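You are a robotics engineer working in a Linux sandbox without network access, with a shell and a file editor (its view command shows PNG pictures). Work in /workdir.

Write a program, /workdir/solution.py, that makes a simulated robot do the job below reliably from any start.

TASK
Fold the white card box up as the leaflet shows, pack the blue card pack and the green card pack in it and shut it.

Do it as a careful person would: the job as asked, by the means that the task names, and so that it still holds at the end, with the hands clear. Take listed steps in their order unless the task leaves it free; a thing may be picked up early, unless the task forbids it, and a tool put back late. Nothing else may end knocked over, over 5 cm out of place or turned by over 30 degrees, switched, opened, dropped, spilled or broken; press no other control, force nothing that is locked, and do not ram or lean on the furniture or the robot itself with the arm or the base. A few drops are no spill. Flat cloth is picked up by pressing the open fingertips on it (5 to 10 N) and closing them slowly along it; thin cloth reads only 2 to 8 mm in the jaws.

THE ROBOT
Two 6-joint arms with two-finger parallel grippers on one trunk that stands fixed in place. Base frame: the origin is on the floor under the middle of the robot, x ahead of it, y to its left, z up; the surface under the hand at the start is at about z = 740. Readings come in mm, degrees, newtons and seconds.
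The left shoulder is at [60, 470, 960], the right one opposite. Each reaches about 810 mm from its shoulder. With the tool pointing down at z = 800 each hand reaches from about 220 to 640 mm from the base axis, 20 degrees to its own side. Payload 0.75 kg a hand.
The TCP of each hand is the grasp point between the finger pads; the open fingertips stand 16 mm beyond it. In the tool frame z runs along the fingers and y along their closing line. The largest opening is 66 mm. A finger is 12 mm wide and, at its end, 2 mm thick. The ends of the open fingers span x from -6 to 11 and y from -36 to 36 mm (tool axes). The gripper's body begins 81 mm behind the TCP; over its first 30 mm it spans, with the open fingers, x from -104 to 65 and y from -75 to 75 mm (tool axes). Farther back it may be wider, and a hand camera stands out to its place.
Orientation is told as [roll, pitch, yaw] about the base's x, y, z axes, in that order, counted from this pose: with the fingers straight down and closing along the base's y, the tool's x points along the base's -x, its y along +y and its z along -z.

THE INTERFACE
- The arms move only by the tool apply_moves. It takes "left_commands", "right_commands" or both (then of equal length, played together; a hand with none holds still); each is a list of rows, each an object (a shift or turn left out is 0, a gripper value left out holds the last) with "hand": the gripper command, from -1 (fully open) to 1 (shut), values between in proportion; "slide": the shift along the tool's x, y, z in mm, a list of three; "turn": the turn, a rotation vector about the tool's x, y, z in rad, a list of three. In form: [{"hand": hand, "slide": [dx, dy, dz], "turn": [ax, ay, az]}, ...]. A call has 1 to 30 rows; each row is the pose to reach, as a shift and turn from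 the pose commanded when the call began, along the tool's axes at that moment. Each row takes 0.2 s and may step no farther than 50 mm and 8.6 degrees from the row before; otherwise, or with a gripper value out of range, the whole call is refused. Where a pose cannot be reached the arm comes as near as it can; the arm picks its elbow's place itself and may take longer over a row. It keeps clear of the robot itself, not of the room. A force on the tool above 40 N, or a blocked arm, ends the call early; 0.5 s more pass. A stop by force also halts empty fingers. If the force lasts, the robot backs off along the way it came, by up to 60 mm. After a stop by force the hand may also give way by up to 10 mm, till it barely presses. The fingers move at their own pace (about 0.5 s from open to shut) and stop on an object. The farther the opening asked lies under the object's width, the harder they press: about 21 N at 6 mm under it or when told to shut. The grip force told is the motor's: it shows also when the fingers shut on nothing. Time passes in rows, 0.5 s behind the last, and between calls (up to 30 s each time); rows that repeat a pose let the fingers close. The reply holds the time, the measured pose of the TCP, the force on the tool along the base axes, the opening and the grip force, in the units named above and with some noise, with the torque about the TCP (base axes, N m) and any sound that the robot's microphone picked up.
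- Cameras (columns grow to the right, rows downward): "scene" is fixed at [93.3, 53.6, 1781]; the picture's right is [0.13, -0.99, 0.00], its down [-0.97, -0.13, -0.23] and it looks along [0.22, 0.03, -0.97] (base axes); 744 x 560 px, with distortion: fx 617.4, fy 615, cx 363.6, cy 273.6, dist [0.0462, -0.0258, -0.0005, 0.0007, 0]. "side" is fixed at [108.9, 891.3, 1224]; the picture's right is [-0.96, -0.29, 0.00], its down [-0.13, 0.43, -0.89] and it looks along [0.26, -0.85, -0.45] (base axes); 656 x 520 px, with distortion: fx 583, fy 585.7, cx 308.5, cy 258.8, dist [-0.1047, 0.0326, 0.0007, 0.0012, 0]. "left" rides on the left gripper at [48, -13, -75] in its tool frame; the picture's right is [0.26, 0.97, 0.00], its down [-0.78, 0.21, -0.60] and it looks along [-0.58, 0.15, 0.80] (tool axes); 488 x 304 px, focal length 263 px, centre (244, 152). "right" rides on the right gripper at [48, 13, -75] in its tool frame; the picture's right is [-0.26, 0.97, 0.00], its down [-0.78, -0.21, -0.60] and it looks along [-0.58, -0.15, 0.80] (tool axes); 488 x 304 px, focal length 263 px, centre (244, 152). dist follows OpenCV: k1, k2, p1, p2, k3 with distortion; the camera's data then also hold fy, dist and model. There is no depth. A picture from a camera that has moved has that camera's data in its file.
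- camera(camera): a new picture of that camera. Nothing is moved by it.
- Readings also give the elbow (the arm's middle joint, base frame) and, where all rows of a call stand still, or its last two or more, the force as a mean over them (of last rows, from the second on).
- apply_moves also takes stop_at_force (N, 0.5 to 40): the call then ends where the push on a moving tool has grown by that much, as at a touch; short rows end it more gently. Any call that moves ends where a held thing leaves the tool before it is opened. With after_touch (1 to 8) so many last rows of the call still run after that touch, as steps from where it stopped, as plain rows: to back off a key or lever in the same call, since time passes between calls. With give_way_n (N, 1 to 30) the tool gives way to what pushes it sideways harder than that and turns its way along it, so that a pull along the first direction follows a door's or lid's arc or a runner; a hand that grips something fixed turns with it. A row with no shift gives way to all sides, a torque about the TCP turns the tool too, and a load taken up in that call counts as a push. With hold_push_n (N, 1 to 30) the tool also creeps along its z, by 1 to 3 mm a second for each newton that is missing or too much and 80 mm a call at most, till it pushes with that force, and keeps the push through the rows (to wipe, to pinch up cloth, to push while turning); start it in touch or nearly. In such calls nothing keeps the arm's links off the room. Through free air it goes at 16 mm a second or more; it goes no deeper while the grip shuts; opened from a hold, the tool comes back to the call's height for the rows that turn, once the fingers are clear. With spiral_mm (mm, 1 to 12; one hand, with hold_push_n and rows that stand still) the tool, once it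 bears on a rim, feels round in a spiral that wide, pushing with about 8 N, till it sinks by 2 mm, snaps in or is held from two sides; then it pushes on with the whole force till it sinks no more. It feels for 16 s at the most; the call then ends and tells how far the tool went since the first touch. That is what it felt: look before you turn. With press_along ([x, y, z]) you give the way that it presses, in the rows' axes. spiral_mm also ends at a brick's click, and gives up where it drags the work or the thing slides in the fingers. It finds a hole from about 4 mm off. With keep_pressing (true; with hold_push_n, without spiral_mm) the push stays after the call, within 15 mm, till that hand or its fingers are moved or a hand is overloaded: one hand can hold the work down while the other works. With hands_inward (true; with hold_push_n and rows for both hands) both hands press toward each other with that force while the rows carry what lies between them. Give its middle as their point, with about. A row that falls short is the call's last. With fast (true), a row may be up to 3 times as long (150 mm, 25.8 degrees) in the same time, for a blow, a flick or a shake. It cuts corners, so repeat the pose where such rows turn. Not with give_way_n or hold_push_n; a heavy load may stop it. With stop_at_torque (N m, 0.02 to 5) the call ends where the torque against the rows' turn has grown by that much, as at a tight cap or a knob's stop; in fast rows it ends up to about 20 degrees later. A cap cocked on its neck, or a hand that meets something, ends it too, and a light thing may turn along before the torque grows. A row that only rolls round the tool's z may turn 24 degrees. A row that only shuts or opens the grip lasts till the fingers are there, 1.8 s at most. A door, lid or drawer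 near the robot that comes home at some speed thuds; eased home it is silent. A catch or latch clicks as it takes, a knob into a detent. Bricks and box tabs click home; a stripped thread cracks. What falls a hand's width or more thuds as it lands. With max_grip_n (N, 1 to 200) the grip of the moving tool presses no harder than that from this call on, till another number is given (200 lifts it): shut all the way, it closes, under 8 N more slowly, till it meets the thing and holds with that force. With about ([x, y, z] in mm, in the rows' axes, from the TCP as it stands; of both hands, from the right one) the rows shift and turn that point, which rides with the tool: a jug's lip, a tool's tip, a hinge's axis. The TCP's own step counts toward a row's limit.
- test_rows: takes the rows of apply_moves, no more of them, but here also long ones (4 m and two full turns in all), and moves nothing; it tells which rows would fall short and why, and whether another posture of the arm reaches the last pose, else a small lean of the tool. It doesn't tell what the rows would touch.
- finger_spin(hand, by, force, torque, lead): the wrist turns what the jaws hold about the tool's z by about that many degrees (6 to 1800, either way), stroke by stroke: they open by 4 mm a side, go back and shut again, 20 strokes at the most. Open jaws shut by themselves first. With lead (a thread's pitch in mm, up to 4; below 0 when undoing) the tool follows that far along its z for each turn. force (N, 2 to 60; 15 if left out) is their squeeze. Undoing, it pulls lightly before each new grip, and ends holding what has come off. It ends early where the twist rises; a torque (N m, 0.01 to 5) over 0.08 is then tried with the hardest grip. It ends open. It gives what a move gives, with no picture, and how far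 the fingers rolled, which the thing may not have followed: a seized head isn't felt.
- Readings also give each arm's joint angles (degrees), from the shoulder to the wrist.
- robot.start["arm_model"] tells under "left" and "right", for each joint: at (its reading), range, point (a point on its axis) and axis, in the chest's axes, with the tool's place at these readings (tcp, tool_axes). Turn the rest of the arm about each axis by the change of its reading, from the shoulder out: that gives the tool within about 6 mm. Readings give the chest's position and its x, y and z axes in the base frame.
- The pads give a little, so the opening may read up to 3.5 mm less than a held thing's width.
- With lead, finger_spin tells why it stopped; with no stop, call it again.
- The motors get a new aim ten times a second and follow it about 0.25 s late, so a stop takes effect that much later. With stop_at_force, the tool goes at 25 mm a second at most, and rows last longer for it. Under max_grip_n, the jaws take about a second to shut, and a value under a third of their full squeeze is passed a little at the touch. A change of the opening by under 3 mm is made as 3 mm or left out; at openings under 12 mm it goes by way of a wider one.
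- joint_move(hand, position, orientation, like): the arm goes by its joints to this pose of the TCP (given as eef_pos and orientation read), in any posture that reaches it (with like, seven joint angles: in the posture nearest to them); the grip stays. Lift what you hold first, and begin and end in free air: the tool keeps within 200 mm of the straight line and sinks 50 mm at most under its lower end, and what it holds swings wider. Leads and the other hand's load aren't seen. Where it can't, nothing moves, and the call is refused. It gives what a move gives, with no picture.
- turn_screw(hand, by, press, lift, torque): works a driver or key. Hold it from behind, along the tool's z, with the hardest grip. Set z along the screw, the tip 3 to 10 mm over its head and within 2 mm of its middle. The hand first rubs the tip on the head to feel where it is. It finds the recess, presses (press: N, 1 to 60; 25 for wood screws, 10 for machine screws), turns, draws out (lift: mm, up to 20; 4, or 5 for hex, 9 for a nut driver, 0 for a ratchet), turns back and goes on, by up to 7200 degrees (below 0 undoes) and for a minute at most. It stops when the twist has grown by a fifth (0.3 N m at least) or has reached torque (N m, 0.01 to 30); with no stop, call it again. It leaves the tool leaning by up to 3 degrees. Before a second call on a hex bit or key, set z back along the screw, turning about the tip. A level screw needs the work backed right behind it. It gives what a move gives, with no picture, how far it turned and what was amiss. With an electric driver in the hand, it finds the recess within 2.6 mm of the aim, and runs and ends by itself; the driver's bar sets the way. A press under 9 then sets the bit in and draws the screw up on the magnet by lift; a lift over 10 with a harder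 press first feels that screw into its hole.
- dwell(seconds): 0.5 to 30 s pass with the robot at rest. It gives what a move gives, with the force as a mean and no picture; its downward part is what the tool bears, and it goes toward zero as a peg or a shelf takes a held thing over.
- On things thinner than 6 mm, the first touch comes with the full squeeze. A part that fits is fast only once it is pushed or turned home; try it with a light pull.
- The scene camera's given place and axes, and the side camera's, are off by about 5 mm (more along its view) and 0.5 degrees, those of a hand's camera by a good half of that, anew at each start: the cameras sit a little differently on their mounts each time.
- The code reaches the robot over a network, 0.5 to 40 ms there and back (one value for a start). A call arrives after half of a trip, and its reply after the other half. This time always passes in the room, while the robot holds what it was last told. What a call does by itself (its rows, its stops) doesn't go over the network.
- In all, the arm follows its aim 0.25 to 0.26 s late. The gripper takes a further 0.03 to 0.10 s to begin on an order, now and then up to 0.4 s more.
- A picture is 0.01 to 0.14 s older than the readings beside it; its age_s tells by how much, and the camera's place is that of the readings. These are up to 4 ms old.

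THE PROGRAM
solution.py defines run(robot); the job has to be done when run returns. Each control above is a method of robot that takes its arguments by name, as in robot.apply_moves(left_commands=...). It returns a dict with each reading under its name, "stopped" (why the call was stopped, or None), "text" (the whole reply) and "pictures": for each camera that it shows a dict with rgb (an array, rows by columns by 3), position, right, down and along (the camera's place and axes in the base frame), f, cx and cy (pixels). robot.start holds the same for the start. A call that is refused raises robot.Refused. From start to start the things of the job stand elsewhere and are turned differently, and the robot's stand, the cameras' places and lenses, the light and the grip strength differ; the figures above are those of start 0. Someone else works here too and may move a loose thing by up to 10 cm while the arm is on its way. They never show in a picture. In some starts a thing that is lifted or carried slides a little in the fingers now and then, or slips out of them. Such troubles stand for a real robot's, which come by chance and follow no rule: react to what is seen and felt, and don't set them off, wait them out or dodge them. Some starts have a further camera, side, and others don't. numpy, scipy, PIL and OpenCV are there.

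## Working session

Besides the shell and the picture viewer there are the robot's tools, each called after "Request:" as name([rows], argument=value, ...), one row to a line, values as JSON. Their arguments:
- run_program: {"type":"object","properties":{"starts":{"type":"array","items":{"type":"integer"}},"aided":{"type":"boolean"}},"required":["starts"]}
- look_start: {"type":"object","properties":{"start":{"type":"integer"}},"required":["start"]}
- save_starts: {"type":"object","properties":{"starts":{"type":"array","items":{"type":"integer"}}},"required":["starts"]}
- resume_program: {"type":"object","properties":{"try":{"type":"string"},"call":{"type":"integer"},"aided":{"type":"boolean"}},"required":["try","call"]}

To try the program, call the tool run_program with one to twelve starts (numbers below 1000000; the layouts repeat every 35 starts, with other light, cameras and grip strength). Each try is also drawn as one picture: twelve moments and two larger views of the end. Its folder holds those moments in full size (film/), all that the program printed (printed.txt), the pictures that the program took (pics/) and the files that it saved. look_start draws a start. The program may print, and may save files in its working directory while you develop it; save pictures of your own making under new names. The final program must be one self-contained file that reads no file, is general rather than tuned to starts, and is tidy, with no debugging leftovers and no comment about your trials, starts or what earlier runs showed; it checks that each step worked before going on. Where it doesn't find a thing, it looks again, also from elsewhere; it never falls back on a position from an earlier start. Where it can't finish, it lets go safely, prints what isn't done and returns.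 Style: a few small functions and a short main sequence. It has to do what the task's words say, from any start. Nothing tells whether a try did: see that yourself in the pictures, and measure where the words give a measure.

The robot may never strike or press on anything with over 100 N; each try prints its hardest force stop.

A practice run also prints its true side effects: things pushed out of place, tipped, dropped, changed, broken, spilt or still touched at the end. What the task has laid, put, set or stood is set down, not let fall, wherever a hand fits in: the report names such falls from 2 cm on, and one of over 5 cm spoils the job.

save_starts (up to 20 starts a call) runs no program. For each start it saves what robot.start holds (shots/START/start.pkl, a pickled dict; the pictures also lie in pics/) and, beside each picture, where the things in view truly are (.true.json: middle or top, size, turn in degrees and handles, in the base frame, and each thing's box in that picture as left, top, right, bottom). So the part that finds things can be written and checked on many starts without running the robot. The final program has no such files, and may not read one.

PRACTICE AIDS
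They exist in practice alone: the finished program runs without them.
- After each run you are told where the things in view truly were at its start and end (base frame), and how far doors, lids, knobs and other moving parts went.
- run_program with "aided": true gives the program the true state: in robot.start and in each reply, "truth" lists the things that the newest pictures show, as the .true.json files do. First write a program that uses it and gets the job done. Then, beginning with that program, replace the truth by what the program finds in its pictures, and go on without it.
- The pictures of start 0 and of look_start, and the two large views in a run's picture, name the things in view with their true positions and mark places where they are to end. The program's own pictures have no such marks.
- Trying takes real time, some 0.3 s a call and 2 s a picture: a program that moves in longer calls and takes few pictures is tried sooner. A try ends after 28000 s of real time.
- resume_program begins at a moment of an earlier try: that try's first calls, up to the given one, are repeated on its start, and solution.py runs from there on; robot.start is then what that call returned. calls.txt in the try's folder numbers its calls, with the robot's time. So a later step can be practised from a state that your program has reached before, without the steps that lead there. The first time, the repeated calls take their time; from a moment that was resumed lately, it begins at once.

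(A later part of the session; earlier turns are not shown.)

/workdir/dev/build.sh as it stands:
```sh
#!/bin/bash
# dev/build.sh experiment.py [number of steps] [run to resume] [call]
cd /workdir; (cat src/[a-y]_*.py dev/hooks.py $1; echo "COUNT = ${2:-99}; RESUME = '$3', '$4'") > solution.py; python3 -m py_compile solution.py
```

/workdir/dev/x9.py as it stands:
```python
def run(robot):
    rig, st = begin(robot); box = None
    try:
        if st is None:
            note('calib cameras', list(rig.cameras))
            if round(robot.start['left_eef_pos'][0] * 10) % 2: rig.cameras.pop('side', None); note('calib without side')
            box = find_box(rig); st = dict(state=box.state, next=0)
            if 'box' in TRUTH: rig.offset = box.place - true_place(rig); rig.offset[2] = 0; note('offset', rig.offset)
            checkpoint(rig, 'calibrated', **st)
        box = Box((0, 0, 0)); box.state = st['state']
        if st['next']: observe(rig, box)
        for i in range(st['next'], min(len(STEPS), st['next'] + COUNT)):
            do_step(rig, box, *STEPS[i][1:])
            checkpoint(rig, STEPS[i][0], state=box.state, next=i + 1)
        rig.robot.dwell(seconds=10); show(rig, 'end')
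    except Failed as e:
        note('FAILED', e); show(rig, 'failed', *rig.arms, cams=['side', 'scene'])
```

```bash
cd /workdir && dev/build.sh dev/x9.py
```

```text
(no output)
```

Request:
run_program(starts=[109,111,117,118,120,121,124,127,133,135,136,139], aided=true)

```text
start 109: the program ran to its end; ended at 420 s after 161 calls; force stops 0; side effects: none; picture: runs/063_start109/film.png
truly, at the start (base frame, mm): white card box middle [298.0, 87.0, 741.0], turned 30.0 degrees; blue card pack middle [405.0, -247.0, 748.0], turned -69.0 degrees; white card box inside top [298.0, 89.0, 743.0], turned 30.0 degrees; green card pack middle [494.0, 533.0, 748.0], turned -120.0 degrees; white card box wall top middle [366.0, -30.0, 741.0], turned to -0.0 degrees (shut 90.0, open 0.0); white card box front wall middle [350.0, -2.0, 741.0], turned to -0.0 degrees (shut 90.0, open 0.0); white card box inner wall middle [382.0, -58.0, 741.0], turned to -0.0 degrees (shut 90.0, open 0.0); white card box right back ear middle [348.0, 232.0, 741.0], turned to 0.0 degrees (shut 90.0, open 0.0); white card box left front ear middle [248.0, -57.0, 741.0], turned to -0.0 degrees (shut 90.0, open 0.0); white card box right lid wing middle [286.0, 316.0, 741.0], turned to 0.0 degrees (shut 90.0, open 0.0); white card box right front ear middle [448.0, 58.0, 741.0], turned to -0.0 degrees (shut 90.0, open 0.0); white card box right side middle [399.0, 145.0, 741.0], turned to -0.0 degrees (shut 90.0, open 0.0); white card box left side middle [198.0, 29.0, 741.0], turned to 0.0 degrees (shut 90.0, open 0.0); white card box back wall middle [247.0, 177.0, 741.0], turned to -0.0 degrees (shut 90.0, open 0.0); leaflet middle [658.0, 261.0, 873.0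], turned -88.0 degrees; white card box lid middle [198.0, 261.0, 741.0], turned to -0.0 degrees (shut 90.0, open 0.0)
truly, at the end (base frame, mm): white card box middle [438.0, 551.0, 756.0], turned 28.0 degrees; blue card pack middle [484.0, -334.0, 748.0], turned -69.0 degrees; white card box inside top [437.0, 552.0, 758.0], turned 28.0 degrees; green card pack middle [494.0, 533.0, 748.0], turned -120.0 degrees; white card box left side middle [355.0, 509.0, 782.0], turned to 80.7 degrees (shut 90.0, open 0.0); white card box left front ear middle [402.0, 420.0, 787.0], turned to -1.3 degrees (shut 90.0, open 0.0); white card box left back ear middle [308.0, 597.0, 776.0], turned to -1.7 degrees (shut 90.0, open 0.0); white card box right back ear middle [463.0, 648.0, 792.0], turned to 88.2 degrees (shut 90.0, open 0.0); white card box front wall middle [486.0, 460.0, 762.0], turned to -1.1 degrees (shut 90.0, open 0.0); white card box right side middle [521.0, 597.0, 787.0], turned to 69.7 degrees (shut 90.0, open 0.0); white card box back wall middle [389.0, 642.0, 751.0], turned to 0.7 degrees (shut 90.0, open 0.0); white card box wall top middle [501.0, 431.0, 763.0], turned to -0.7 degrees (shut 90.0, open 0.0); white card box right front ear middle [568.0, 509.0, 793.0], turned to -0.8 degrees (shut 90.0, open 0.0); white card box inner wall middle [516.0, 403.0, 764.0], turned to -0.4 degrees (shut 90.0, open 0.0); white card box left lid wing middle [250.0, 683.0, 744.0], turned to 0.4 degrees (shut 90.0, open 0.0); white card box lid middle [344.0, 729.0, 747.0], turned to 0.9 degrees (shut 90.0, open 0.0)
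truly, parts that move: white card box wall top turns from 90 (shut) to 0 (open) degrees: -0 at the start, -0.7 to 5.9 on the way, -0.7 at the end; white card box front wall turns from 90 (shut) to 0 (open) degrees: -0 at the start, -1.1 to 2 on the way, -1.1 at the end; white card box inner wall turns from 90 (shut) to 0 (open) degrees: -0 at the start, -0.4 to 0.7 on the way, -0.4 at the end; white card box right back ear turns from 90 (shut) to 0 (open) degrees: 0 at the start, -4.7 to 172 on the way, 88.2 at the end; white card box left front ear turns from 90 (shut) to 0 (open) degrees: -0 at the start, -10.6 to -0 on the way, -1.3 at the end; white card box right lid wing turns from 90 (shut) to 0 (open) degrees: 0 at the start, 0 to 0.2 on the way, 0.2 at the end; white card box right front ear turns from 90 (shut) to 0 (open) degrees: -0 at the start, -4.7 to -0 on the way, -0.8 at the end; white card box right side turns from 90 (shut) to 0 (open) degrees: -0 at the start, -0 to 137 on the way, 69.7 at the end

start 111: the program ran to its end; ended at 1069 s after 378 calls; force stops 0; side effects: none; picture: runs/063_start111/film.png
truly, at the start (base frame, mm): white card box middle [336.0, 133.0, 741.0], turned -12.0 degrees; blue card pack middle [360.0, -253.0, 748.0], turned 1.0 degrees; white card box inside top [336.0, 134.0, 743.0], turned -12.0 degrees; green card pack middle [512.0, 471.0, 748.0], turned -119.0 degrees; white card box wall top middle [308.0, 0.0, 741.0], turned to -0.0 degrees (shut 90.0, open 0.0); white card box inner wall middle [302.0, -31.0, 741.0], turned to -0.0 degrees (shut 90.0, open 0.0); white card box front wall middle [315.0, 32.0, 741.0], turned to -0.0 degrees (shut 90.0, open 0.0); white card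 box lid flap middle [395.0, 421.0, 741.0], turned to 0.0 degrees (shut 90.0, open 0.0); white card box left front ear middle [202.0, 58.0, 741.0], turned to -0.0 degrees (shut 90.0, open 0.0); white card box lid middle [376.0, 330.0, 741.0], turned to -0.0 degrees (shut 90.0, open 0.0); white card box right front ear middle [428.0, 11.0, 741.0], turned to -0.0 degrees (shut 90.0, open 0.0); white card box right lid wing middle [479.0, 312.0, 741.0], turned to 0.0 degrees (shut 90.0, open 0.0); white card box left lid wing middle [275.0, 354.0, 741.0], turned to 0.0 degrees (shut 90.0, open 0.0); white card box left side middle [222.0, 156.0, 741.0], turned to -0.0 degrees (shut 90.0, open 0.0); white card box right side middle [449.0, 109.0, 741.0], turned to -0.0 degrees (shut 90.0, open 0.0); white card box back wall middle [357.0, 234.0, 741.0], turned to -0.0 degrees (shut 90.0, open 0.0)
truly, at the end (base frame, mm): white card box middle [354.0, -12.0, 741.0], turned 0.0 degrees; blue card pack middle [390.0, 0.0, 751.0], turned 91.0 degrees; white card box inside top [354.0, -10.0, 743.0], turned 0.0 degrees; green card pack middle [321.0, -3.0, 751.0], turned -90.0 degrees; corner carton middle [660.0, -455.0, 762.0], turned -94.0 degrees; wax tin middle [660.0, -350.0, 767.0], turned -79.0 degrees; chalk tub middle [740.0, 530.0, 777.0], turned -96.0 degrees; staple carton middle [660.0, -240.0, 762.0], turned -103.0 degrees; white card box wall top middle [353.0, -83.0, 799.0], turned to 93.9 degrees (shut 90.0, open 0.0); paste tub middle [760.0, -450.0, 777.0], turned -82.0 degrees; white card box front wall middle [353.0, -86.0, 771.0], turned to 89.5 degrees (shut 90.0, open 0.0); white card box right front ear middle [410.0, -83.0, 771.0], turned to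 89.6 degrees (shut 90.0, open 0.0); white card box inner wall middle [353.0, -79.0, 770.0], turned to 85.4 degrees (shut 90.0, open 0.0); white card box lid flap middle [353.0, -75.0, 774.0], turned to 87.5 degrees (shut 90.0, open 0.0); white card box left front ear middle [296.0, -83.0, 771.0], turned to 89.6 degrees (shut 90.0, open 0.0); eyelet carton middle [760.0, -340.0, 762.0], turned -88.0 degrees
truly, parts that move: white card box wall top turns from 90 (shut) to 0 (open) degrees: -0 at the start, -0.1 to 96.9 on the way, 93.9 at the end; white card box inner wall turns from 90 (shut) to 0 (open) degrees: -0 at the start, -0.1 to 109.4 on the way, 85.4 at the end; white card box front wall turns from 90 (shut) to 0 (open) degrees: -0 at the start, -0 to 90.6 on the way, 89.5 at the end; white card box lid flap turns from 90 (shut) to 0 (open) degrees: 0 at the start, 0 to 118.5 on the way, 87.5 at the end; white card box left front ear turns from 90 (shut) to 0 (open) degrees: -0 at the start, -8.7 to 172 on the way, 89.6 at the end; white card box lid turns from 90 (shut) to 0 (open) degrees: -0 at the start, -2.1 to 91.7 on the way, 91.7 at the end; white card box right front ear turns from 90 (shut) to 0 (open) degrees: -0 at the start, -5.3 to 169.9 on the way, 89.6 at the end; white card box right lid wing turns from 90 (shut) to 0 (open) degrees: 0 at the start, 0 to 150.4 on the way, 89.5 at the end

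start 117: the program ran to its end; ended at 1106 s after 410 calls; force stops 0; side effects: none; picture: runs/063_start117/film.png
truly, at the start (base frame, mm): white card box middle [338.0, 7.0, 741.0], turned 16.0 degrees; blue card pack middle [333.0, -359.0, 748.0], turned -56.0 degrees; white card box inside top [338.0, 9.0, 743.0], turned 16.0 degrees; green card pack middle [340.0, 435.0, 748.0], turned -60.0 degrees; white card box wall top middle [376.0, -123.0, 741.0], turned to -0.0 degrees (shut 90.0, open 0.0); white card box front wall middle [367.0, -92.0, 741.0], turned to -0.0 degrees (shut 90.0, open 0.0); white card box inner wall middle [385.0, -154.0, 741.0], turned to -0.0 degrees (shut 90.0, open 0.0); white card box left front ear middle [256.0, -122.0, 741.0], turned to -0.0 degrees (shut 90.0, open 0.0); white card box left side middle [227.0, -26.0, 741.0], turned to -0.0 degrees (shut 90.0, open 0.0); white card box right front ear middle [477.0, -56.0, 741.0], turned to -0.0 degrees (shut 90.0, open 0.0); white card box right lid wing middle [380.0, 233.0, 741.0], turned to 0.0 degrees (shut 90.0, open 0.0); white card box right side middle [449.0, 40.0, 741.0], turned to -0.0 degrees (shut 90.0, open 0.0); white card box lid middle [281.0, 200.0, 741.0], turned to -0.0 degrees (shut 90.0, open 0.0); white card box right back ear middle [421.0, 136.0, 741.0], turned to 0.0 degrees (shut 90.0, open 0.0); white card box lid flap middle [255.0, 290.0, 741.0], turned to 0.0 degrees (shut 90.0, open 0.0); white card box back wall middle [309.0, 106.0, 741.0], turned to -0.0 degrees (shut 90.0, open 0.0)
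truly, at the end (base frame, mm): white card box middle [364.0, -13.0, 741.0], turned 0.0 degrees; green card pack middle [333.0, -3.0, 751.0], turned -90.0 degrees; corner carton middle [710.0, -455.0, 762.0], turned -94.0 degrees; wax tin middle [710.0, -350.0, 767.0], turned -79.0 degrees; white card box wall top middle [364.0, -84.0, 799.0], turned to 91.1 degrees (shut 90.0, open 0.0); white card box front wall middle [364.0, -88.0, 771.0], turned to 89.5 degrees (shut 90.0, open 0.0); white card box inner wall middle [364.0, -81.0, 771.0], turned to 88.2 degrees (shut 90.0, open 0.0); white card box lid flap middle [364.0, -76.0, 774.0], turned to 87.3 degrees (shut 90.0, open 0.0); chalk tub middle [790.0, 530.0, 777.0], turned -96.0 degrees; staple carton middle [710.0, -240.0, 762.0], turned -103.0 degrees; leaflet middle [676.0, 200.0, 873.0], turned -74.0 degrees
truly, parts that move: white card box wall top turns from 90 (shut) to 0 (open) degrees: -0 at the start, -0.1 to 91.3 on the way, 91.1 at the end; white card box front wall turns from 90 (shut) to 0 (open) degrees: -0 at the start, -0 to 90.6 on the way, 89.5 at the end; white card box inner wall turns from 90 (shut) to 0 (open) degrees: -0 at the start, -0 to 109.4 on the way, 88.2 at the end; white card box left front ear turns from 90 (shut) to 0 (open) degrees: -0 at the start, -8.1 to 172 on the way, 89.6 at the end; white card box left side turns from 90 (shut) to 0 (open) degrees: -0 at the start, -0 to 138.7 on the way, 89.3 at the end; white card box right front ear turns from 90 (shut) to 0 (open) degrees: -0 at the start, -3.6 to 169.7 on the way, 89.6 at the end; white card box right lid wing turns from 90 (shut) to 0 (open) degrees: 0 at the start, 0 to 153.2 on the way, 91.3 at the end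; white card box right side turns from 90 (shut) to 0 (open) degrees: -0 at the start, -0 to 136.4 on the way, 89.4 at the end

start 118: the program ran to its end; ended at 1388 s after 569 calls; force stops 0; side effects: none; picture: runs/063_start118/film.png
truly, at the start (base frame, mm): white card box middle [324.0, 11.0, 741.0], turned 24.0 degrees; blue card pack middle [380.0, -256.0, 748.0], turned -120.0 degrees; white card box inside top [323.0, 12.0, 743.0], turned 24.0 degrees; green card pack middle [404.0, 547.0, 748.0], turned 104.0 degrees; white card box wall top middle [378.0, -113.0, 741.0], turned to -0.0 degrees (shut 90.0, open 0.0); white card box inner wall middle [391.0, -143.0, 741.0], turned to -0.0 degrees (shut 90.0, open 0.0); white card box front wall middle [365.0, -84.0, 741.0], turned to -0.0 degrees (shut 90.0, open 0.0); white card box right front ear middle [470.0, -34.0, 741.0], turned to -0.0 degrees (shut 90.0, open 0.0); white card box left front ear middle [258.0, -128.0, 741.0], turned to -0.0 degrees (shut 90.0, open 0.0); white card box right side middle [429.0, 57.0, 741.0], turned to -0.0 degrees (shut 90.0, open 0.0); white card box left side middle [218.0, -36.0, 741.0], turned to -0.0 degrees (shut 90.0, open 0.0); white card box back wall middle [282.0, 105.0, 741.0], turned to -0.0 degrees (shut 90.0, open 0.0); white card box right lid wing middle [336.0, 240.0, 741.0], turned to 0.0 degrees (shut 90.0, open 0.0); white card box right back ear middle [389.0, 149.0, 741.0], turned to 0.0 degrees (shut 90.0, open 0.0); staple carton middle [660.0, -240.0, 762.0], turned -103.0 degrees; white card box left back ear middle [177.0, 55.0, 741.0], turned to 0.0 degrees (shut 90.0, open 0.0)
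truly, at the end (base frame, mm): white card box middle [353.0, -9.0, 741.0], turned 1.0 degrees; blue card pack middle [391.0, 5.0, 751.0], turned -85.0 degrees; white card box inside top [353.0, -8.0, 743.0], turned 1.0 degrees; green card pack middle [323.0, -4.0, 751.0], turned 92.0 degrees; corner carton middle [660.0, -455.0, 762.0], turned -94.0 degrees; wax tin middle [660.0, -350.0, 767.0], turned -79.0 degrees; chalk tub middle [740.0, 530.0, 777.0], turned -96.0 degrees; staple carton middle [660.0, -240.0, 762.0], turned -103.0 degrees; white card box wall top middle [355.0, -80.0, 799.0], turned to 93.8 degrees (shut 90.0, open 0.0); white card box front wall middle [355.0, -84.0, 771.0], turned to 89.5 degrees (shut 90.0, open 0.0); paste tub middle [760.0, -450.0, 777.0], turned -82.0 degrees; white card box right front ear middle [412.0, -79.0, 771.0], turned to 89.6 degrees (shut 90.0, open 0.0); white card box inner wall middle [355.0, -76.0, 770.0], turned to 85.5 degrees (shut 90.0, open 0.0); white card box lid flap middle [355.0, -72.0, 777.0], turned to 88.6 degrees (shut 90.0, open 0.0); white card box left front ear middle [298.0, -81.0, 771.0], turned to 89.6 degrees (shut 90.0, open 0.0); eyelet carton middle [760.0, -340.0, 762.0], turned -88.0 degrees
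truly, parts that move: white card box wall top turns from 90 (shut) to 0 (open) degrees: -0 at the start, -0.1 to 94 on the way, 93.8 at the end; white card box inner wall turns from 90 (shut) to 0 (open) degrees: -0 at the start, -0.1 to 110.1 on the way, 85.5 at the end; white card box front wall turns from 90 (shut) to 0 (open) degrees: -0 at the start, -0 to 90.7 on the way, 89.5 at the end; white card box right front ear turns from 90 (shut) to 0 (open) degrees: -0 at the start, -5 to 169.1 on the way, 89.6 at the end; white card box left front ear turns from 90 (shut) to 0 (open) degrees: -0 at the start, -5.8 to 172 on the way, 89.6 at the end; white card box right side turns from 90 (shut) to 0 (open) degrees: -0 at the start, -0 to 137.1 on the way, 89.6 at the end; white card box left side turns from 90 (shut) to 0 (open) degrees: -0 at the start, -0 to 137.6 on the way, 89.6 at the end; white card box back wall turns from 90 (shut) to 0 (open) degrees: -0 at the start, -0.6 to 90.5 on the way, 89.5 at the end

start 120: the program ran to its end; ended at 1079 s after 384 calls; force stops 0; side effects: none; picture: runs/063_start120/film.png
truly, at the start (base frame, mm): white card box middle [282.0, 93.0, 741.0], turned -25.0 degrees; blue card pack middle [356.0, -289.0, 748.0], turned -82.0 degrees; white card box inside top [283.0, 94.0, 743.0], turned -25.0 degrees; green card pack middle [402.0, 470.0, 748.0], turned 3.0 degrees; white card box front wall middle [239.0, -1.0, 741.0], turned to -0.0 degrees (shut 90.0, open 0.0); white card box right front ear middle [345.0, -46.0, 741.0], turned to -0.0 degrees (shut 90.0, open 0.0); white card box wall top middle [226.0, -30.0, 741.0], turned to -0.0 degrees (shut 90.0, open 0.0); white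 card box inner wall middle [212.0, -59.0, 741.0], turned to -0.0 degrees (shut 90.0, open 0.0); white card box right side middle [387.0, 44.0, 741.0], turned to -0.0 degrees (shut 90.0, open 0.0); white card box lid flap middle [405.0, 360.0, 741.0], turned to 0.0 degrees (shut 90.0, open 0.0); white card box left front ear middle [135.0, 50.0, 741.0], turned to -0.0 degrees (shut 90.0, open 0.0); white card box left side middle [177.0, 141.0, 741.0], turned to -0.0 degrees (shut 90.0, open 0.0); white card box right back ear middle [429.0, 136.0, 741.0], turned to 0.0 degrees (shut 90.0, open 0.0); white card box back wall middle [325.0, 187.0, 741.0], turned to -0.0 degrees (shut 90.0, open 0.0); white card box lid middle [366.0, 276.0, 741.0], turned to -0.0 degrees (shut 90.0, open 0.0); white card box right lid wing middle [462.0, 235.0, 741.0], turned to 0.0 degrees (shut 90.0, open 0.0)
truly, at the end (base frame, mm): white card box middle [354.0, -9.0, 741.0], turned 1.0 degrees; blue card pack middle [393.0, -5.0, 751.0], turned -89.0 degrees; white card box inside top [354.0, -8.0, 743.0], turned 1.0 degrees; green card pack middle [322.0, 2.0, 751.0], turned -89.0 degrees; corner carton middle [660.0, -455.0, 762.0], turned -94.0 degrees; wax tin middle [660.0, -350.0, 767.0], turned -79.0 degrees; staple carton middle [660.0, -240.0, 762.0], turned -103.0 degrees; chalk tub middle [740.0, 530.0, 777.0], turned -96.0 degrees; paste tub middle [760.0, -450.0, 777.0], turned -82.0 degrees; white card box wall top middle [354.0, -80.0, 799.0], turned to 93.9 degrees (shut 90.0, open 0.0); white card box front wall middle [354.0, -84.0, 771.0], turned to 89.5 degrees (shut 90.0, open 0.0); white card box right front ear middle [412.0, -80.0, 771.0], turned to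 89.6 degrees (shut 90.0, open 0.0); white card box inner wall middle [354.0, -76.0, 770.0], turned to 85.4 degrees (shut 90.0, open 0.0); white card box lid flap middle [354.0, -72.0, 774.0], turned to 87.5 degrees (shut 90.0, open 0.0); white card box left front ear middle [297.0, -81.0, 771.0], turned to 89.6 degrees (shut 90.0, open 0.0); eyelet carton middle [760.0, -340.0, 762.0], turned -88.0 degrees
truly, parts that move: white card box front wall turns from 90 (shut) to 0 (open) degrees: -0 at the start, -0 to 90.6 on the way, 89.5 at the end; white card box right front ear turns from 90 (shut) to 0 (open) degrees: -0 at the start, -8.1 to 169.1 on the way, 89.6 at the end; white card box wall top turns from 90 (shut) to 0 (open) degrees: -0 at the start, -0.1 to 96.3 on the way, 93.9 at the end; white card box inner wall turns from 90 (shut) to 0 (open) degrees: -0 at the start, -0.1 to 110.5 on the way, 85.4 at the end; white card box right side turns from 90 (shut) to 0 (open) degrees: -0 at the start, -0 to 138.7 on the way, 89.7 at the end; white card box lid flap turns from 90 (shut) to 0 (open) degrees: 0 at the start, 0 to 117.9 on the way, 87.5 at the end; white card box left front ear turns from 90 (shut) to 0 (open) degrees: -0 at the start, -7.2 to 172 on the way, 89.6 at the end; white card box left side turns from 90 (shut) to 0 (open) degrees: -0 at the start, -0 to 138.3 on the way, 89.6 at the end

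start 121: the program ran to its end; ended at 1102 s after 410 calls; force stops 0; side effects: none; picture: runs/063_start121/film.png
truly, at the start (base frame, mm): white card box middle [353.0, 144.0, 741.0], turned -11.0 degrees; blue card pack middle [463.0, -277.0, 748.0], turned 121.0 degrees; white card box inside top [353.0, 145.0, 743.0], turned -11.0 degrees; green card pack middle [304.0, 498.0, 748.0], turned 41.0 degrees; white card box lid middle [391.0, 341.0, 741.0], turned to -0.0 degrees (shut 90.0, open 0.0); white card box right lid wing middle [494.0, 325.0, 741.0], turned to 0.0 degrees (shut 90.0, open 0.0); white card box lid flap middle [408.0, 433.0, 741.0], turned to 0.0 degrees (shut 90.0, open 0.0); white card box back wall middle [372.0, 245.0, 741.0], turned to -0.0 degrees (shut 90.0, open 0.0); white card box left lid wing middle [289.0, 364.0, 741.0], turned to 0.0 degrees (shut 90.0, open 0.0); white card box right back ear middle [485.0, 220.0, 741.0], turned to 0.0 degrees (shut 90.0, open 0.0); white card box inner wall middle [321.0, -21.0, 741.0], turned to -0.0 degrees (shut 90.0, open 0.0); white card box wall top middle [327.0, 10.0, 741.0], turned to -0.0 degrees (shut 90.0, open 0.0); white card box front wall middle [333.0, 42.0, 741.0], turned to -0.0 degrees (shut 90.0, open 0.0); white card box left back ear middle [258.0, 264.0, 741.0], turned to 0.0 degrees (shut 90.0, open 0.0); white card box left front ear middle [221.0, 67.0, 741.0], turned to -0.0 degrees (shut 90.0, open 0.0); white card box right front ear middle [448.0, 24.0, 741.0], turned to -0.0 degrees (shut 90.0, open 0.0)
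truly, at the end (base frame, mm): green card pack middle [325.0, -3.0, 751.0], turned -90.0 degrees; corner carton middle [710.0, -405.0, 762.0], turned -94.0 degrees; wax tin middle [710.0, -300.0, 767.0], turned -79.0 degrees; white card box wall top middle [357.0, -84.0, 799.0], turned to 94.0 degrees (shut 90.0, open 0.0); white card box front wall middle [357.0, -87.0, 771.0], turned to 89.5 degrees (shut 90.0, open 0.0); white card box inner wall middle [357.0, -80.0, 770.0], turned to 85.3 degrees (shut 90.0, open 0.0); white card box lid flap middle [357.0, -76.0, 777.0], turned to 88.4 degrees (shut 90.0, open 0.0); chalk tub middle [790.0, 580.0, 777.0], turned -96.0 degrees
truly, parts that move: white card box lid turns from 90 (shut) to 0 (open) degrees: -0 at the start, -2.2 to 90.9 on the way, 90.9 at the end; white card box right lid wing turns from 90 (shut) to 0 (open) degrees: 0 at the start, 0 to 153.1 on the way, 91.3 at the end; white card box lid flap turns from 90 (shut) to 0 (open) degrees: 0 at the start, 0 to 118.6 on the way, 88.4 at the end; white card box back wall turns from 90 (shut) to 0 (open) degrees: -0 at the start, -0.3 to 90.5 on the way, 90.1 at the end; white card box left lid wing turns from 90 (shut) to 0 (open) degrees: 0 at the start, 0 to 147.3 on the way, 88.2 at the end; white card box right back ear turns from 90 (shut) to 0 (open) degrees: 0 at the start, -8.3 to 172 on the way, 92.6 at the end; white card box inner wall turns from 90 (shut) to 0 (open) degrees: -0 at the start, -0 to 109.9 on the way, 85.3 at the end; white card box wall top turns from 90 (shut) to 0 (open) degrees: -0 at the start, -0.1 to 97.4 on the way, 94 at the end

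start 124: the program ran to its end; ended at 1100 s after 409 calls; force stops 0; side effects: none; picture: runs/063_start124/film.png
truly, at the start (base frame, mm): white card box middle [332.0, 73.0, 741.0], turned 32.0 degrees; blue card pack middle [307.0, -254.0, 748.0], turned -117.0 degrees; white card box inside top [331.0, 74.0, 743.0], turned 32.0 degrees; green card pack middle [472.0, 370.0, 748.0], turned -110.0 degrees; white card box left front ear middle [288.0, -73.0, 741.0], turned to -0.0 degrees (shut 90.0, open 0.0); white card box wall top middle [405.0, -42.0, 741.0], turned to -0.0 degrees (shut 90.0, open 0.0); white card box inner wall middle [421.0, -69.0, 741.0], turned to -0.0 degrees (shut 90.0, open 0.0); white card box front wall middle [387.0, -15.0, 741.0], turned to -0.0 degrees (shut 90.0, open 0.0); white card box left side middle [234.0, 11.0, 741.0], turned to -0.0 degrees (shut 90.0, open 0.0); white card box right lid wing middle [311.0, 302.0, 741.0], turned to 0.0 degrees (shut 90.0, open 0.0); white card box right back ear middle [377.0, 219.0, 741.0], turned to 0.0 degrees (shut 90.0, open 0.0); white card box right front ear middle [483.0, 50.0, 741.0], turned to -0.0 degrees (shut 90.0, open 0.0); white card box lid middle [225.0, 243.0, 741.0], turned to -0.0 degrees (shut 90.0, open 0.0); white card box left back ear middle [181.0, 96.0, 741.0], turned to 0.0 degrees (shut 90.0, open 0.0); white card box right side middle [430.0, 134.0, 741.0], turned to -0.0 degrees (shut 90.0, open 0.0); white card box back wall middle [277.0, 160.0, 741.0], turned to -0.0 degrees (shut 90.0, open 0.0)
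truly, at the end (base frame, mm): green card pack middle [321.0, -10.0, 751.0], turned -90.0 degrees; corner carton middle [660.0, -455.0, 762.0], turned -94.0 degrees; wax tin middle [660.0, -350.0, 767.0], turned -79.0 degrees; chalk tub middle [740.0, 530.0, 777.0], turned -96.0 degrees; staple carton middle [660.0, -240.0, 762.0], turned -103.0 degrees; white card box wall top middle [354.0, -88.0, 799.0], turned to 93.8 degrees (shut 90.0, open 0.0); white card box front wall middle [354.0, -91.0, 771.0], turned to 89.5 degrees (shut 90.0, open 0.0); paste tub middle [760.0, -450.0, 777.0], turned -82.0 degrees; white card box inner wall middle [354.0, -84.0, 770.0], turned to 85.5 degrees (shut 90.0, open 0.0); white card box lid flap middle [354.0, -80.0, 775.0], turned to 87.9 degrees (shut 90.0, open 0.0); eyelet carton middle [760.0, -340.0, 762.0], turned -88.0 degrees
truly, parts that move: white card box left front ear turns from 90 (shut) to 0 (open) degrees: -0 at the start, -8.5 to 172 on the way, 89.6 at the end; white card box wall top turns from 90 (shut) to 0 (open) degrees: -0 at the start, -0.1 to 94.2 on the way, 93.8 at the end; white card box inner wall turns from 90 (shut) to 0 (open) degrees: -0 at the start, -0.1 to 110.8 on the way, 85.5 at the end; white card box front wall turns from 90 (shut) to 0 (open) degrees: -0 at the start, -0 to 90.6 on the way, 89.5 at the end; white card box left side turns from 90 (shut) to 0 (open) degrees: -0 at the start, -0 to 138.9 on the way, 89.6 at the end; white card box right lid wing turns from 90 (shut) to 0 (open) degrees: 0 at the start, 0 to 150.7 on the way, 89.8 at the end; white card box right back ear turns from 90 (shut) to 0 (open) degrees: 0 at the start, -5.6 to 172 on the way, 92.9 at the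 end; white card box right front ear turns from 90 (shut) to 0 (open) degrees: -0 at the start, -5.6 to 170.3 on the way, 89.6 at the end

start 127: the program ran to its end; ended at 1101 s after 389 calls; force stops 0; side effects: none; picture: runs/063_start127/film.png
truly, at the start (base frame, mm): white card box middle [389.0, -6.0, 741.0], turned -10.0 degrees; blue card pack middle [336.0, -261.0, 748.0], turned 146.0 degrees; white card box inside top [390.0, -5.0, 743.0], turned -10.0 degrees; green card pack middle [461.0, 477.0, 748.0], turned 54.0 degrees; white card box lid middle [424.0, 192.0, 741.0], turned to -0.0 degrees (shut 90.0, open 0.0); white card box left lid wing middle [322.0, 213.0, 741.0], turned to 0.0 degrees (shut 90.0, open 0.0); white card box lid flap middle [440.0, 284.0, 741.0], turned to 0.0 degrees (shut 90.0, open 0.0); white card box back wall middle [407.0, 95.0, 741.0], turned to -0.0 degrees (shut 90.0, open 0.0); white card box left back ear middle [293.0, 112.0, 741.0], turned to 0.0 degrees (shut 90.0, open 0.0); white card box right lid wing middle [527.0, 177.0, 741.0], turned to 0.0 degrees (shut 90.0, open 0.0); white card box front wall middle [372.0, -108.0, 741.0], turned to -0.0 degrees (shut 90.0, open 0.0); white card box wall top middle [366.0, -140.0, 741.0], turned to -0.0 degrees (shut 90.0, open 0.0); white card box left front ear middle [258.0, -85.0, 741.0], turned to -0.0 degrees (shut 90.0, open 0.0); white card box inner wall middle [361.0, -172.0, 741.0], turned to -0.0 degrees (shut 90.0, open 0.0); white card box right back ear middle [520.0, 72.0, 741.0], turned to 0.0 degrees (shut 90.0, open 0.0); white card box left side middle [275.0, 13.0, 741.0], turned to -0.0 degrees (shut 90.0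, open 0.0)
truly, at the end (base frame, mm): white card box middle [350.0, -10.0, 741.0], turned 2.0 degrees; blue card pack middle [386.0, -4.0, 751.0], turned -86.0 degrees; white card box inside top [350.0, -8.0, 743.0], turned 2.0 degrees; green card pack middle [318.0, 0.0, 751.0], turned -88.0 degrees; white card box wall top middle [353.0, -81.0, 799.0], turned to 92.7 degrees (shut 90.0, open 0.0); white card box front wall middle [353.0, -84.0, 771.0], turned to 89.5 degrees (shut 90.0, open 0.0); corner carton middle [760.0, -455.0, 762.0], turned -94.0 degrees; white card box right front ear middle [410.0, -79.0, 771.0], turned to 89.6 degrees (shut 90.0, open 0.0); white card box inner wall middle [353.0, -77.0, 771.0], turned to 86.6 degrees (shut 90.0, open 0.0); white card box left front ear middle [295.0, -83.0, 771.0], turned to 89.6 degrees (shut 90.0, open 0.0); white card box lid flap middle [352.0, -73.0, 774.0], turned to 87.4 degrees (shut 90.0, open 0.0); wax tin middle [760.0, -350.0, 767.0], turned -79.0 degrees
truly, parts that move: white card box lid turns from 90 (shut) to 0 (open) degrees: -0 at the start, -2.2 to 91.8 on the way, 91.8 at the end; white card box left lid wing turns from 90 (shut) to 0 (open) degrees: 0 at the start, 0 to 148.8 on the way, 88.5 at the end; white card box lid flap turns from 90 (shut) to 0 (open) degrees: 0 at the start, 0 to 118.4 on the way, 87.4 at the end; white card box back wall turns from 90 (shut) to 0 (open) degrees: -0 at the start, -0.1 to 90.5 on the way, 89 at the end; white card box left back ear turns from 90 (shut) to 0 (open) degrees: 0 at the start, -9.5 to 172 on the way, 93.7 at the end; white card box right lid wing turns from 90 (shut) to 0 (open) degrees: 0 at the start, 0 to 154.9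 on the way, 92.3 at the end; white card box front wall turns from 90 (shut) to 0 (open) degrees: -0 at the start, -0 to 90.6 on the way, 89.5 at the end; white card box wall top turns from 90 (shut) to 0 (open) degrees: -0 at the start, -0.1 to 93 on the way, 92.7 at the end

start 133: the program ran to its end; ended at 1059 s after 374 calls; force stops 0; side effects: none; picture: runs/063_start133/film.png
truly, at the start (base frame, mm): white card box middle [335.0, 94.0, 741.0], turned -27.0 degrees; blue card pack middle [290.0, -232.0, 748.0], turned -81.0 degrees; white card box inside top [335.0, 96.0, 743.0], turned -27.0 degrees; green card pack middle [303.0, 487.0, 748.0], turned -45.0 degrees; white card box front wall middle [287.0, 3.0, 741.0], turned to -0.0 degrees (shut 90.0, open 0.0); white card box wall top middle [272.0, -26.0, 741.0], turned to -0.0 degrees (shut 90.0, open 0.0); white card box inner wall middle [258.0, -55.0, 741.0], turned to -0.0 degrees (shut 90.0, open 0.0); white card box right front ear middle [391.0, -48.0, 741.0], turned to -0.0 degrees (shut 90.0, open 0.0); white card box left front ear middle [186.0, 58.0, 741.0], turned to -0.0 degrees (shut 90.0, open 0.0); white card box right side middle [437.0, 41.0, 741.0], turned to -0.0 degrees (shut 90.0, open 0.0); white card box left side middle [232.0, 147.0, 741.0], turned to -0.0 degrees (shut 90.0, open 0.0); white card box lid flap middle [470.0, 356.0, 741.0], turned to 0.0 degrees (shut 90.0, open 0.0); white card box left lid wing middle [336.0, 324.0, 741.0], turned to 0.0 degrees (shut 90.0, open 0.0); white card box lid middle [427.0, 273.0, 741.0], turned to -0.0 degrees (shut 90.0, open 0.0); white card box back wall middle [382.0, 186.0, 741.0], turned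 to -0.0 degrees (shut 90.0, open 0.0); white card box right back ear middle [483.0, 130.0, 741.0], turned to 0.0 degrees (shut 90.0, open 0.0)
truly, at the end (base frame, mm): white card box middle [358.0, -13.0, 741.0], turned 0.0 degrees; blue card pack middle [393.0, -6.0, 751.0], turned -89.0 degrees; white card box inside top [358.0, -11.0, 743.0], turned 0.0 degrees; green card pack middle [325.0, -6.0, 751.0], turned -89.0 degrees; corner carton middle [660.0, -405.0, 762.0], turned -94.0 degrees; wax tin middle [660.0, -300.0, 767.0], turned -79.0 degrees; chalk tub middle [740.0, 580.0, 777.0], turned -96.0 degrees; white card box wall top middle [358.0, -84.0, 799.0], turned to 93.9 degrees (shut 90.0, open 0.0); paste tub middle [760.0, -400.0, 777.0], turned -82.0 degrees; white card box front wall middle [358.0, -87.0, 771.0], turned to 89.5 degrees (shut 90.0, open 0.0); white card box right front ear middle [416.0, -83.0, 771.0], turned to 89.6 degrees (shut 90.0, open 0.0); white card box inner wall middle [358.0, -80.0, 770.0], turned to 85.3 degrees (shut 90.0, open 0.0); white card box lid flap middle [358.0, -75.0, 774.0], turned to 87.3 degrees (shut 90.0, open 0.0); staple carton middle [660.0, -190.0, 762.0], turned -103.0 degrees
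truly, parts that move: white card box front wall turns from 90 (shut) to 0 (open) degrees: -0 at the start, -0 to 90.7 on the way, 89.5 at the end; white card box wall top turns from 90 (shut) to 0 (open) degrees: -0 at the start, -0.1 to 96.1 on the way, 93.9 at the end; white card box inner wall turns from 90 (shut) to 0 (open) degrees: -0 at the start, -0.1 to 110.8 on the way, 85.3 at the end; white card box right front ear turns from 90 (shut) to 0 (open) degrees: -0 at the start, -7.7 to 169.3 on the way, 89.6 at the end; white card box left front ear turns from 90 (shut) to 0 (open) degrees: -0 at the start, -8.7 to 172 on the way, 89.6 at the end; white card box right side turns from 90 (shut) to 0 (open) degrees: -0 at the start, -0 to 138.5 on the way, 89.7 at the end; white card box left side turns from 90 (shut) to 0 (open) degrees: -0 at the start, -0 to 139 on the way, 89.7 at the end; white card box lid flap turns from 90 (shut) to 0 (open) degrees: 0 at the start, 0 to 117.5 on the way, 87.3 at the end

start 135: the program ran to its end; ended at 1138 s after 409 calls; force stops 1, the hardest at 43 N; side effects: none; picture: runs/063_start135/film.png
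truly, at the start (base frame, mm): white card box middle [399.0, 61.0, 741.0], turned -9.0 degrees; blue card pack middle [515.0, -297.0, 748.0], turned -113.0 degrees; white card box inside top [399.0, 62.0, 743.0], turned -9.0 degrees; green card pack middle [406.0, 477.0, 748.0], turned 170.0 degrees; white card box front wall middle [383.0, -41.0, 741.0], turned to -0.0 degrees (shut 90.0, open 0.0); white card box wall top middle [378.0, -73.0, 741.0], turned to -0.0 degrees (shut 90.0, open 0.0); white card box inner wall middle [373.0, -105.0, 741.0], turned to -0.0 degrees (shut 90.0, open 0.0); white card box left front ear middle [269.0, -20.0, 741.0], turned to -0.0 degrees (shut 90.0, open 0.0); white card box left lid wing middle [329.0, 279.0, 741.0], turned to 0.0 degrees (shut 90.0, open 0.0); white card box left back ear middle [301.0, 178.0, 741.0], turned to 0.0 degrees (shut 90.0, open 0.0); white card box lid middle [431.0, 260.0, 741.0], turned to -0.0 degrees (shut 90.0, open 0.0); white card box back wall middle [415.0, 163.0, 741.0], turned to -0.0 degrees (shut 90.0, open 0.0); white card box left side middle [285.0, 79.0, 741.0], turned to -0.0 degrees (shut 90.0, open 0.0); white card box right front ear middle [497.0, -56.0, 741.0], turned to -0.0 degrees (shut 90.0, open 0.0); white card box lid flap middle [446.0, 352.0, 741.0], turned to 0.0 degrees (shut 90.0, open 0.0); white card box right side middle [513.0, 42.0, 741.0], turned to -0.0 degrees (shut 90.0, open 0.0)
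truly, at the end (base frame, mm): white card box middle [350.0, -6.0, 741.0], turned 1.0 degrees; blue card pack middle [384.0, 3.0, 751.0], turned -89.0 degrees; white card box inside top [350.0, -4.0, 743.0], turned 1.0 degrees; green card pack middle [317.0, 7.0, 751.0], turned 90.0 degrees; corner carton middle [710.0, -455.0, 762.0], turned -94.0 degrees; wax tin middle [710.0, -350.0, 767.0], turned -79.0 degrees; white card box wall top middle [351.0, -77.0, 799.0], turned to 93.1 degrees (shut 90.0, open 0.0); white card box front wall middle [351.0, -80.0, 771.0], turned to 89.5 degrees (shut 90.0, open 0.0); white card box right front ear middle [408.0, -76.0, 771.0], turned to 89.6 degrees (shut 90.0, open 0.0); white card box inner wall middle [351.0, -73.0, 771.0], turned to 86.2 degrees (shut 90.0, open 0.0); white card box lid flap middle [351.0, -68.0, 775.0], turned to 87.6 degrees (shut 90.0, open 0.0); white card box left front ear middle [294.0, -77.0, 771.0], turned to 89.6 degrees (shut 90.0, open 0.0); staple carton middle [710.0, -240.0, 762.0], turned -103.0 degrees; chalk tub middle [790.0, 530.0, 777.0], turned -96.0 degrees
truly, parts that move: white card box front wall turns from 90 (shut) to 0 (open) degrees: -0 at the start, -0 to 90.6 on the way, 89.5 at the end; white card box wall top turns from 90 (shut) to 0 (open) degrees: -0 at the start, -0.1 to 93.9 on the way, 93.1 at the end; white card box inner wall turns from 90 (shut) to 0 (open) degrees: -0 at the start, -0.1 to 111.4 on the way, 86.2 at the end; white card box left front ear turns from 90 (shut) to 0 (open) degrees: -0 at the start, -8.3 to 172 on the way, 89.6 at the end; white card box left lid wing turns from 90 (shut) to 0 (open) degrees: 0 at the start, 0 to 147 on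 the way, 88.1 at the end; white card box left back ear turns from 90 (shut) to 0 (open) degrees: 0 at the start, -8.3 to 172 on the way, 93.7 at the end; white card box lid turns from 90 (shut) to 0 (open) degrees: -0 at the start, -2.2 to 90.9 on the way, 90.9 at the end; white card box back wall turns from 90 (shut) to 0 (open) degrees: -0 at the start, -5.2 to 90.5 on the way, 89.2 at the end

start 136: the program ran to its end; ended at 1117 s after 415 calls; force stops 0; side effects: none; picture: runs/063_start136/film.png
truly, at the start (base frame, mm): white card box middle [386.0, 207.0, 741.0], turned -28.0 degrees; blue card pack middle [504.0, -190.0, 748.0], turned -83.0 degrees; white card box inside top [387.0, 208.0, 743.0], turned -28.0 degrees; green card pack middle [313.0, 468.0, 748.0], turned -105.0 degrees; white card box left lid wing middle [390.0, 436.0, 741.0], turned to 0.0 degrees (shut 90.0, open 0.0); white card box left back ear middle [331.0, 349.0, 741.0], turned to 0.0 degrees (shut 90.0, open 0.0); white card box lid middle [480.0, 385.0, 741.0], turned to -0.0 degrees (shut 90.0, open 0.0); white card box lid flap middle [523.0, 468.0, 741.0], turned to 0.0 degrees (shut 90.0, open 0.0); white card box back wall middle [434.0, 298.0, 741.0], turned to -0.0 degrees (shut 90.0, open 0.0); white card box left side middle [284.0, 261.0, 741.0], turned to -0.0 degrees (shut 90.0, open 0.0); white card box right lid wing middle [573.0, 340.0, 741.0], turned to 0.0 degrees (shut 90.0, open 0.0); white card box right back ear middle [535.0, 242.0, 741.0], turned to 0.0 degrees (shut 90.0, open 0.0); white card box left front ear middle [237.0, 172.0, 741.0], turned to -0.0 degrees (shut 90.0, open 0.0); white card box right side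 middle [488.0, 153.0, 741.0], turned to -0.0 degrees (shut 90.0, open 0.0); white card box front wall middle [338.0, 115.0, 741.0], turned to -0.0 degrees (shut 90.0, open 0.0)
truly, at the end (base frame, mm): green card pack middle [318.0, -8.0, 751.0], turned -90.0 degrees; white card box wall top middle [351.0, -87.0, 799.0], turned to 93.9 degrees (shut 90.0, open 0.0); white card box front wall middle [351.0, -90.0, 771.0], turned to 89.5 degrees (shut 90.0, open 0.0); white card box inner wall middle [351.0, -83.0, 770.0], turned to 85.4 degrees (shut 90.0, open 0.0); white card box lid flap middle [351.0, -79.0, 776.0], turned to 88.2 degrees (shut 90.0, open 0.0); corner carton middle [760.0, -355.0, 762.0], turned -94.0 degrees
truly, parts that move: white card box left lid wing turns from 90 (shut) to 0 (open) degrees: 0 at the start, 0 to 149.3 on the way, 88.8 at the end; white card box left back ear turns from 90 (shut) to 0 (open) degrees: 0 at the start, -5.6 to 172 on the way, 93.2 at the end; white card box lid turns from 90 (shut) to 0 (open) degrees: -0 at the start, -0.2 to 91.3 on the way, 91.3 at the end; white card box lid flap turns from 90 (shut) to 0 (open) degrees: 0 at the start, 0 to 118.6 on the way, 88.2 at the end; white card box back wall turns from 90 (shut) to 0 (open) degrees: -0 at the start, -0.9 to 90.5 on the way, 88.2 at the end; white card box left side turns from 90 (shut) to 0 (open) degrees: -0 at the start, -0 to 137.5 on the way, 89.7 at the end; white card box right lid wing turns from 90 (shut) to 0 (open) degrees: 0 at the start, 0 to 152 on the way, 90.5 at the end; white card box right back ear turns from 90 (shut) to 0 (open) degrees: 0 at the start, -7.9 to 172 on the way, 92.3 at the end

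start 139: the program ran to its end; ended at 1085 s after 413 calls; force stops 0; side effects: none; picture: runs/063_start139/film.png
truly, at the start (base frame, mm): white card box middle [400.0, 32.0, 741.0], turned 18.0 degrees; blue card pack middle [364.0, -252.0, 748.0], turned 95.0 degrees; white card box inside top [399.0, 34.0, 743.0], turned 18.0 degrees; green card pack middle [347.0, 419.0, 748.0], turned -106.0 degrees; white card box inner wall middle [453.0, -127.0, 741.0], turned to -0.0 degrees (shut 90.0, open 0.0); white card box wall top middle [443.0, -97.0, 741.0], turned to -0.0 degrees (shut 90.0, open 0.0); white card box left front ear middle [322.0, -99.0, 741.0], turned to -0.0 degrees (shut 90.0, open 0.0); white card box front wall middle [432.0, -66.0, 741.0], turned to -0.0 degrees (shut 90.0, open 0.0); white card box left side middle [290.0, -4.0, 741.0], turned to -0.0 degrees (shut 90.0, open 0.0); white card box lid middle [337.0, 223.0, 741.0], turned to -0.0 degrees (shut 90.0, open 0.0); white card box right front ear middle [541.0, -27.0, 741.0], turned to -0.0 degrees (shut 90.0, open 0.0); white card box right lid wing middle [434.0, 259.0, 741.0], turned to 0.0 degrees (shut 90.0, open 0.0); white card box lid flap middle [308.0, 312.0, 741.0], turned to -0.0 degrees (shut 90.0, open 0.0); white card box back wall middle [368.0, 130.0, 741.0], turned to -0.0 degrees (shut 90.0, open 0.0); white card box left lid wing middle [237.0, 194.0, 741.0], turned to 0.0 degrees (shut 90.0, open 0.0); white card box right back ear middle [478.0, 164.0, 741.0], turned to 0.0 degrees (shut 90.0, open 0.0)
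truly, at the end (base frame, mm): green card pack middle [321.0, -11.0, 751.0], turned -89.0 degrees; white card box wall top middle [354.0, -90.0, 799.0], turned to 91.4 degrees (shut 90.0, open 0.0); white card box front wall middle [354.0, -93.0, 771.0], turned to 89.5 degrees (shut 90.0, open 0.0); white card box inner wall middle [354.0, -86.0, 771.0], turned to 87.9 degrees (shut 90.0, open 0.0); white card box lid flap middle [354.0, -81.0, 778.0], turned to 88.7 degrees (shut 90.0, open 0.0); corner carton middle [760.0, -455.0, 762.0], turned -94.0 degrees; wax tin middle [760.0, -350.0, 767.0], turned -79.0 degrees
truly, parts that move: white card box inner wall turns from 90 (shut) to 0 (open) degrees: -0 at the start, -0.1 to 110.9 on the way, 87.9 at the end; white card box wall top turns from 90 (shut) to 0 (open) degrees: -0 at the start, -0.1 to 91.5 on the way, 91.4 at the end; white card box left front ear turns from 90 (shut) to 0 (open) degrees: -0 at the start, -3.1 to 172 on the way, 89.6 at the end; white card box front wall turns from 90 (shut) to 0 (open) degrees: -0 at the start, -0 to 90.7 on the way, 89.5 at the end; white card box left side turns from 90 (shut) to 0 (open) degrees: -0 at the start, -0 to 136.1 on the way, 89.3 at the end; white card box lid turns from 90 (shut) to 0 (open) degrees: -0 at the start, -2.2 to 90.6 on the way, 90.6 at the end; white card box right front ear turns from 90 (shut) to 0 (open) degrees: -0 at the start, -6.7 to 169 on the way, 89.6 at the end; white card box right lid wing turns from 90 (shut) to 0 (open) degrees: 0 at the start, 0 to 153.4 on the way, 91.4 at the end
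```

```bash
cd /workdir && dev/log.sh '' 'RETRY|FAIL|!!|without' | grep -v "click, click" | grep -v ^checkp | cut -c1-170 | head -50; dev/log.sh 109 'ear|observe|RETRY|near|!!' 100 170 | cut -c1-220 | head -20;  dev/log.sh 109 'calib|offset' | head
```

```text
===== runs/063_start109
FAILED the box is not to be seen
===== runs/063_start111
calib without side
===== runs/063_start117
===== runs/063_start118
calib without side
RETRY the pack is not in the fingers []
===== runs/063_start120
calib without side
===== runs/063_start121
===== runs/063_start124
===== runs/063_start127
calib without side
===== runs/063_start133
calib without side
===== runs/063_start135
calib without side
 !! call 122 ['stopped in row 3 (right hand): the force on the tool passed its limit at 43 N (the readings are from after the stop); the commanded pose is now the measure
RETRY stopped in row 3 (right hand): the force on the tool passed its limit at 43 N (the readings are from after the stop); the commanded pose is now the measured one ['f
===== runs/063_start136
===== runs/063_start139
===== runs/063_start109
108 [358.4 -16.4 26. ] err[0.5 0.8 0. ] SN:82
115 [365.3 -15.6 8. ] err[-1.5 0.6 0. ]
121 [365.3 -13.8 4.2] err[-1.6 0.4 0.2]
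127 [360.8 -11.8 1.6] err[-1.1 -0.6 -0.4]
132 ear L[83.3 30.7 18.7] e[13.4 3.1 6.7] F[-4 3 2] w0 | box[359 -13 741] 2 t0 SF=70 SN=83 eFB=172
139 ear L[-55. 48.5 15.6] e[ 8.6 18. 2.3] F[-4 28 19] w2 | box[382 -33 741] 0 t0 SN=116 eNF=-8 eFB=89
checkpoints 35 75 109 least fit -0.02
===== runs/063_start109
calib cameras ['scene', 'right', 'left', 'side']
calibrated [300.8 88.8 29.9] 0.875 [ 1.5 0.2 -0.3 -3.4 -0.9 0.7] [-0.8 0.1 -0.4 2.4 -0.2 0.7]
offset [2.8 1.8 0. ]
checkpoints 35 75 109 least fit -0.02
```

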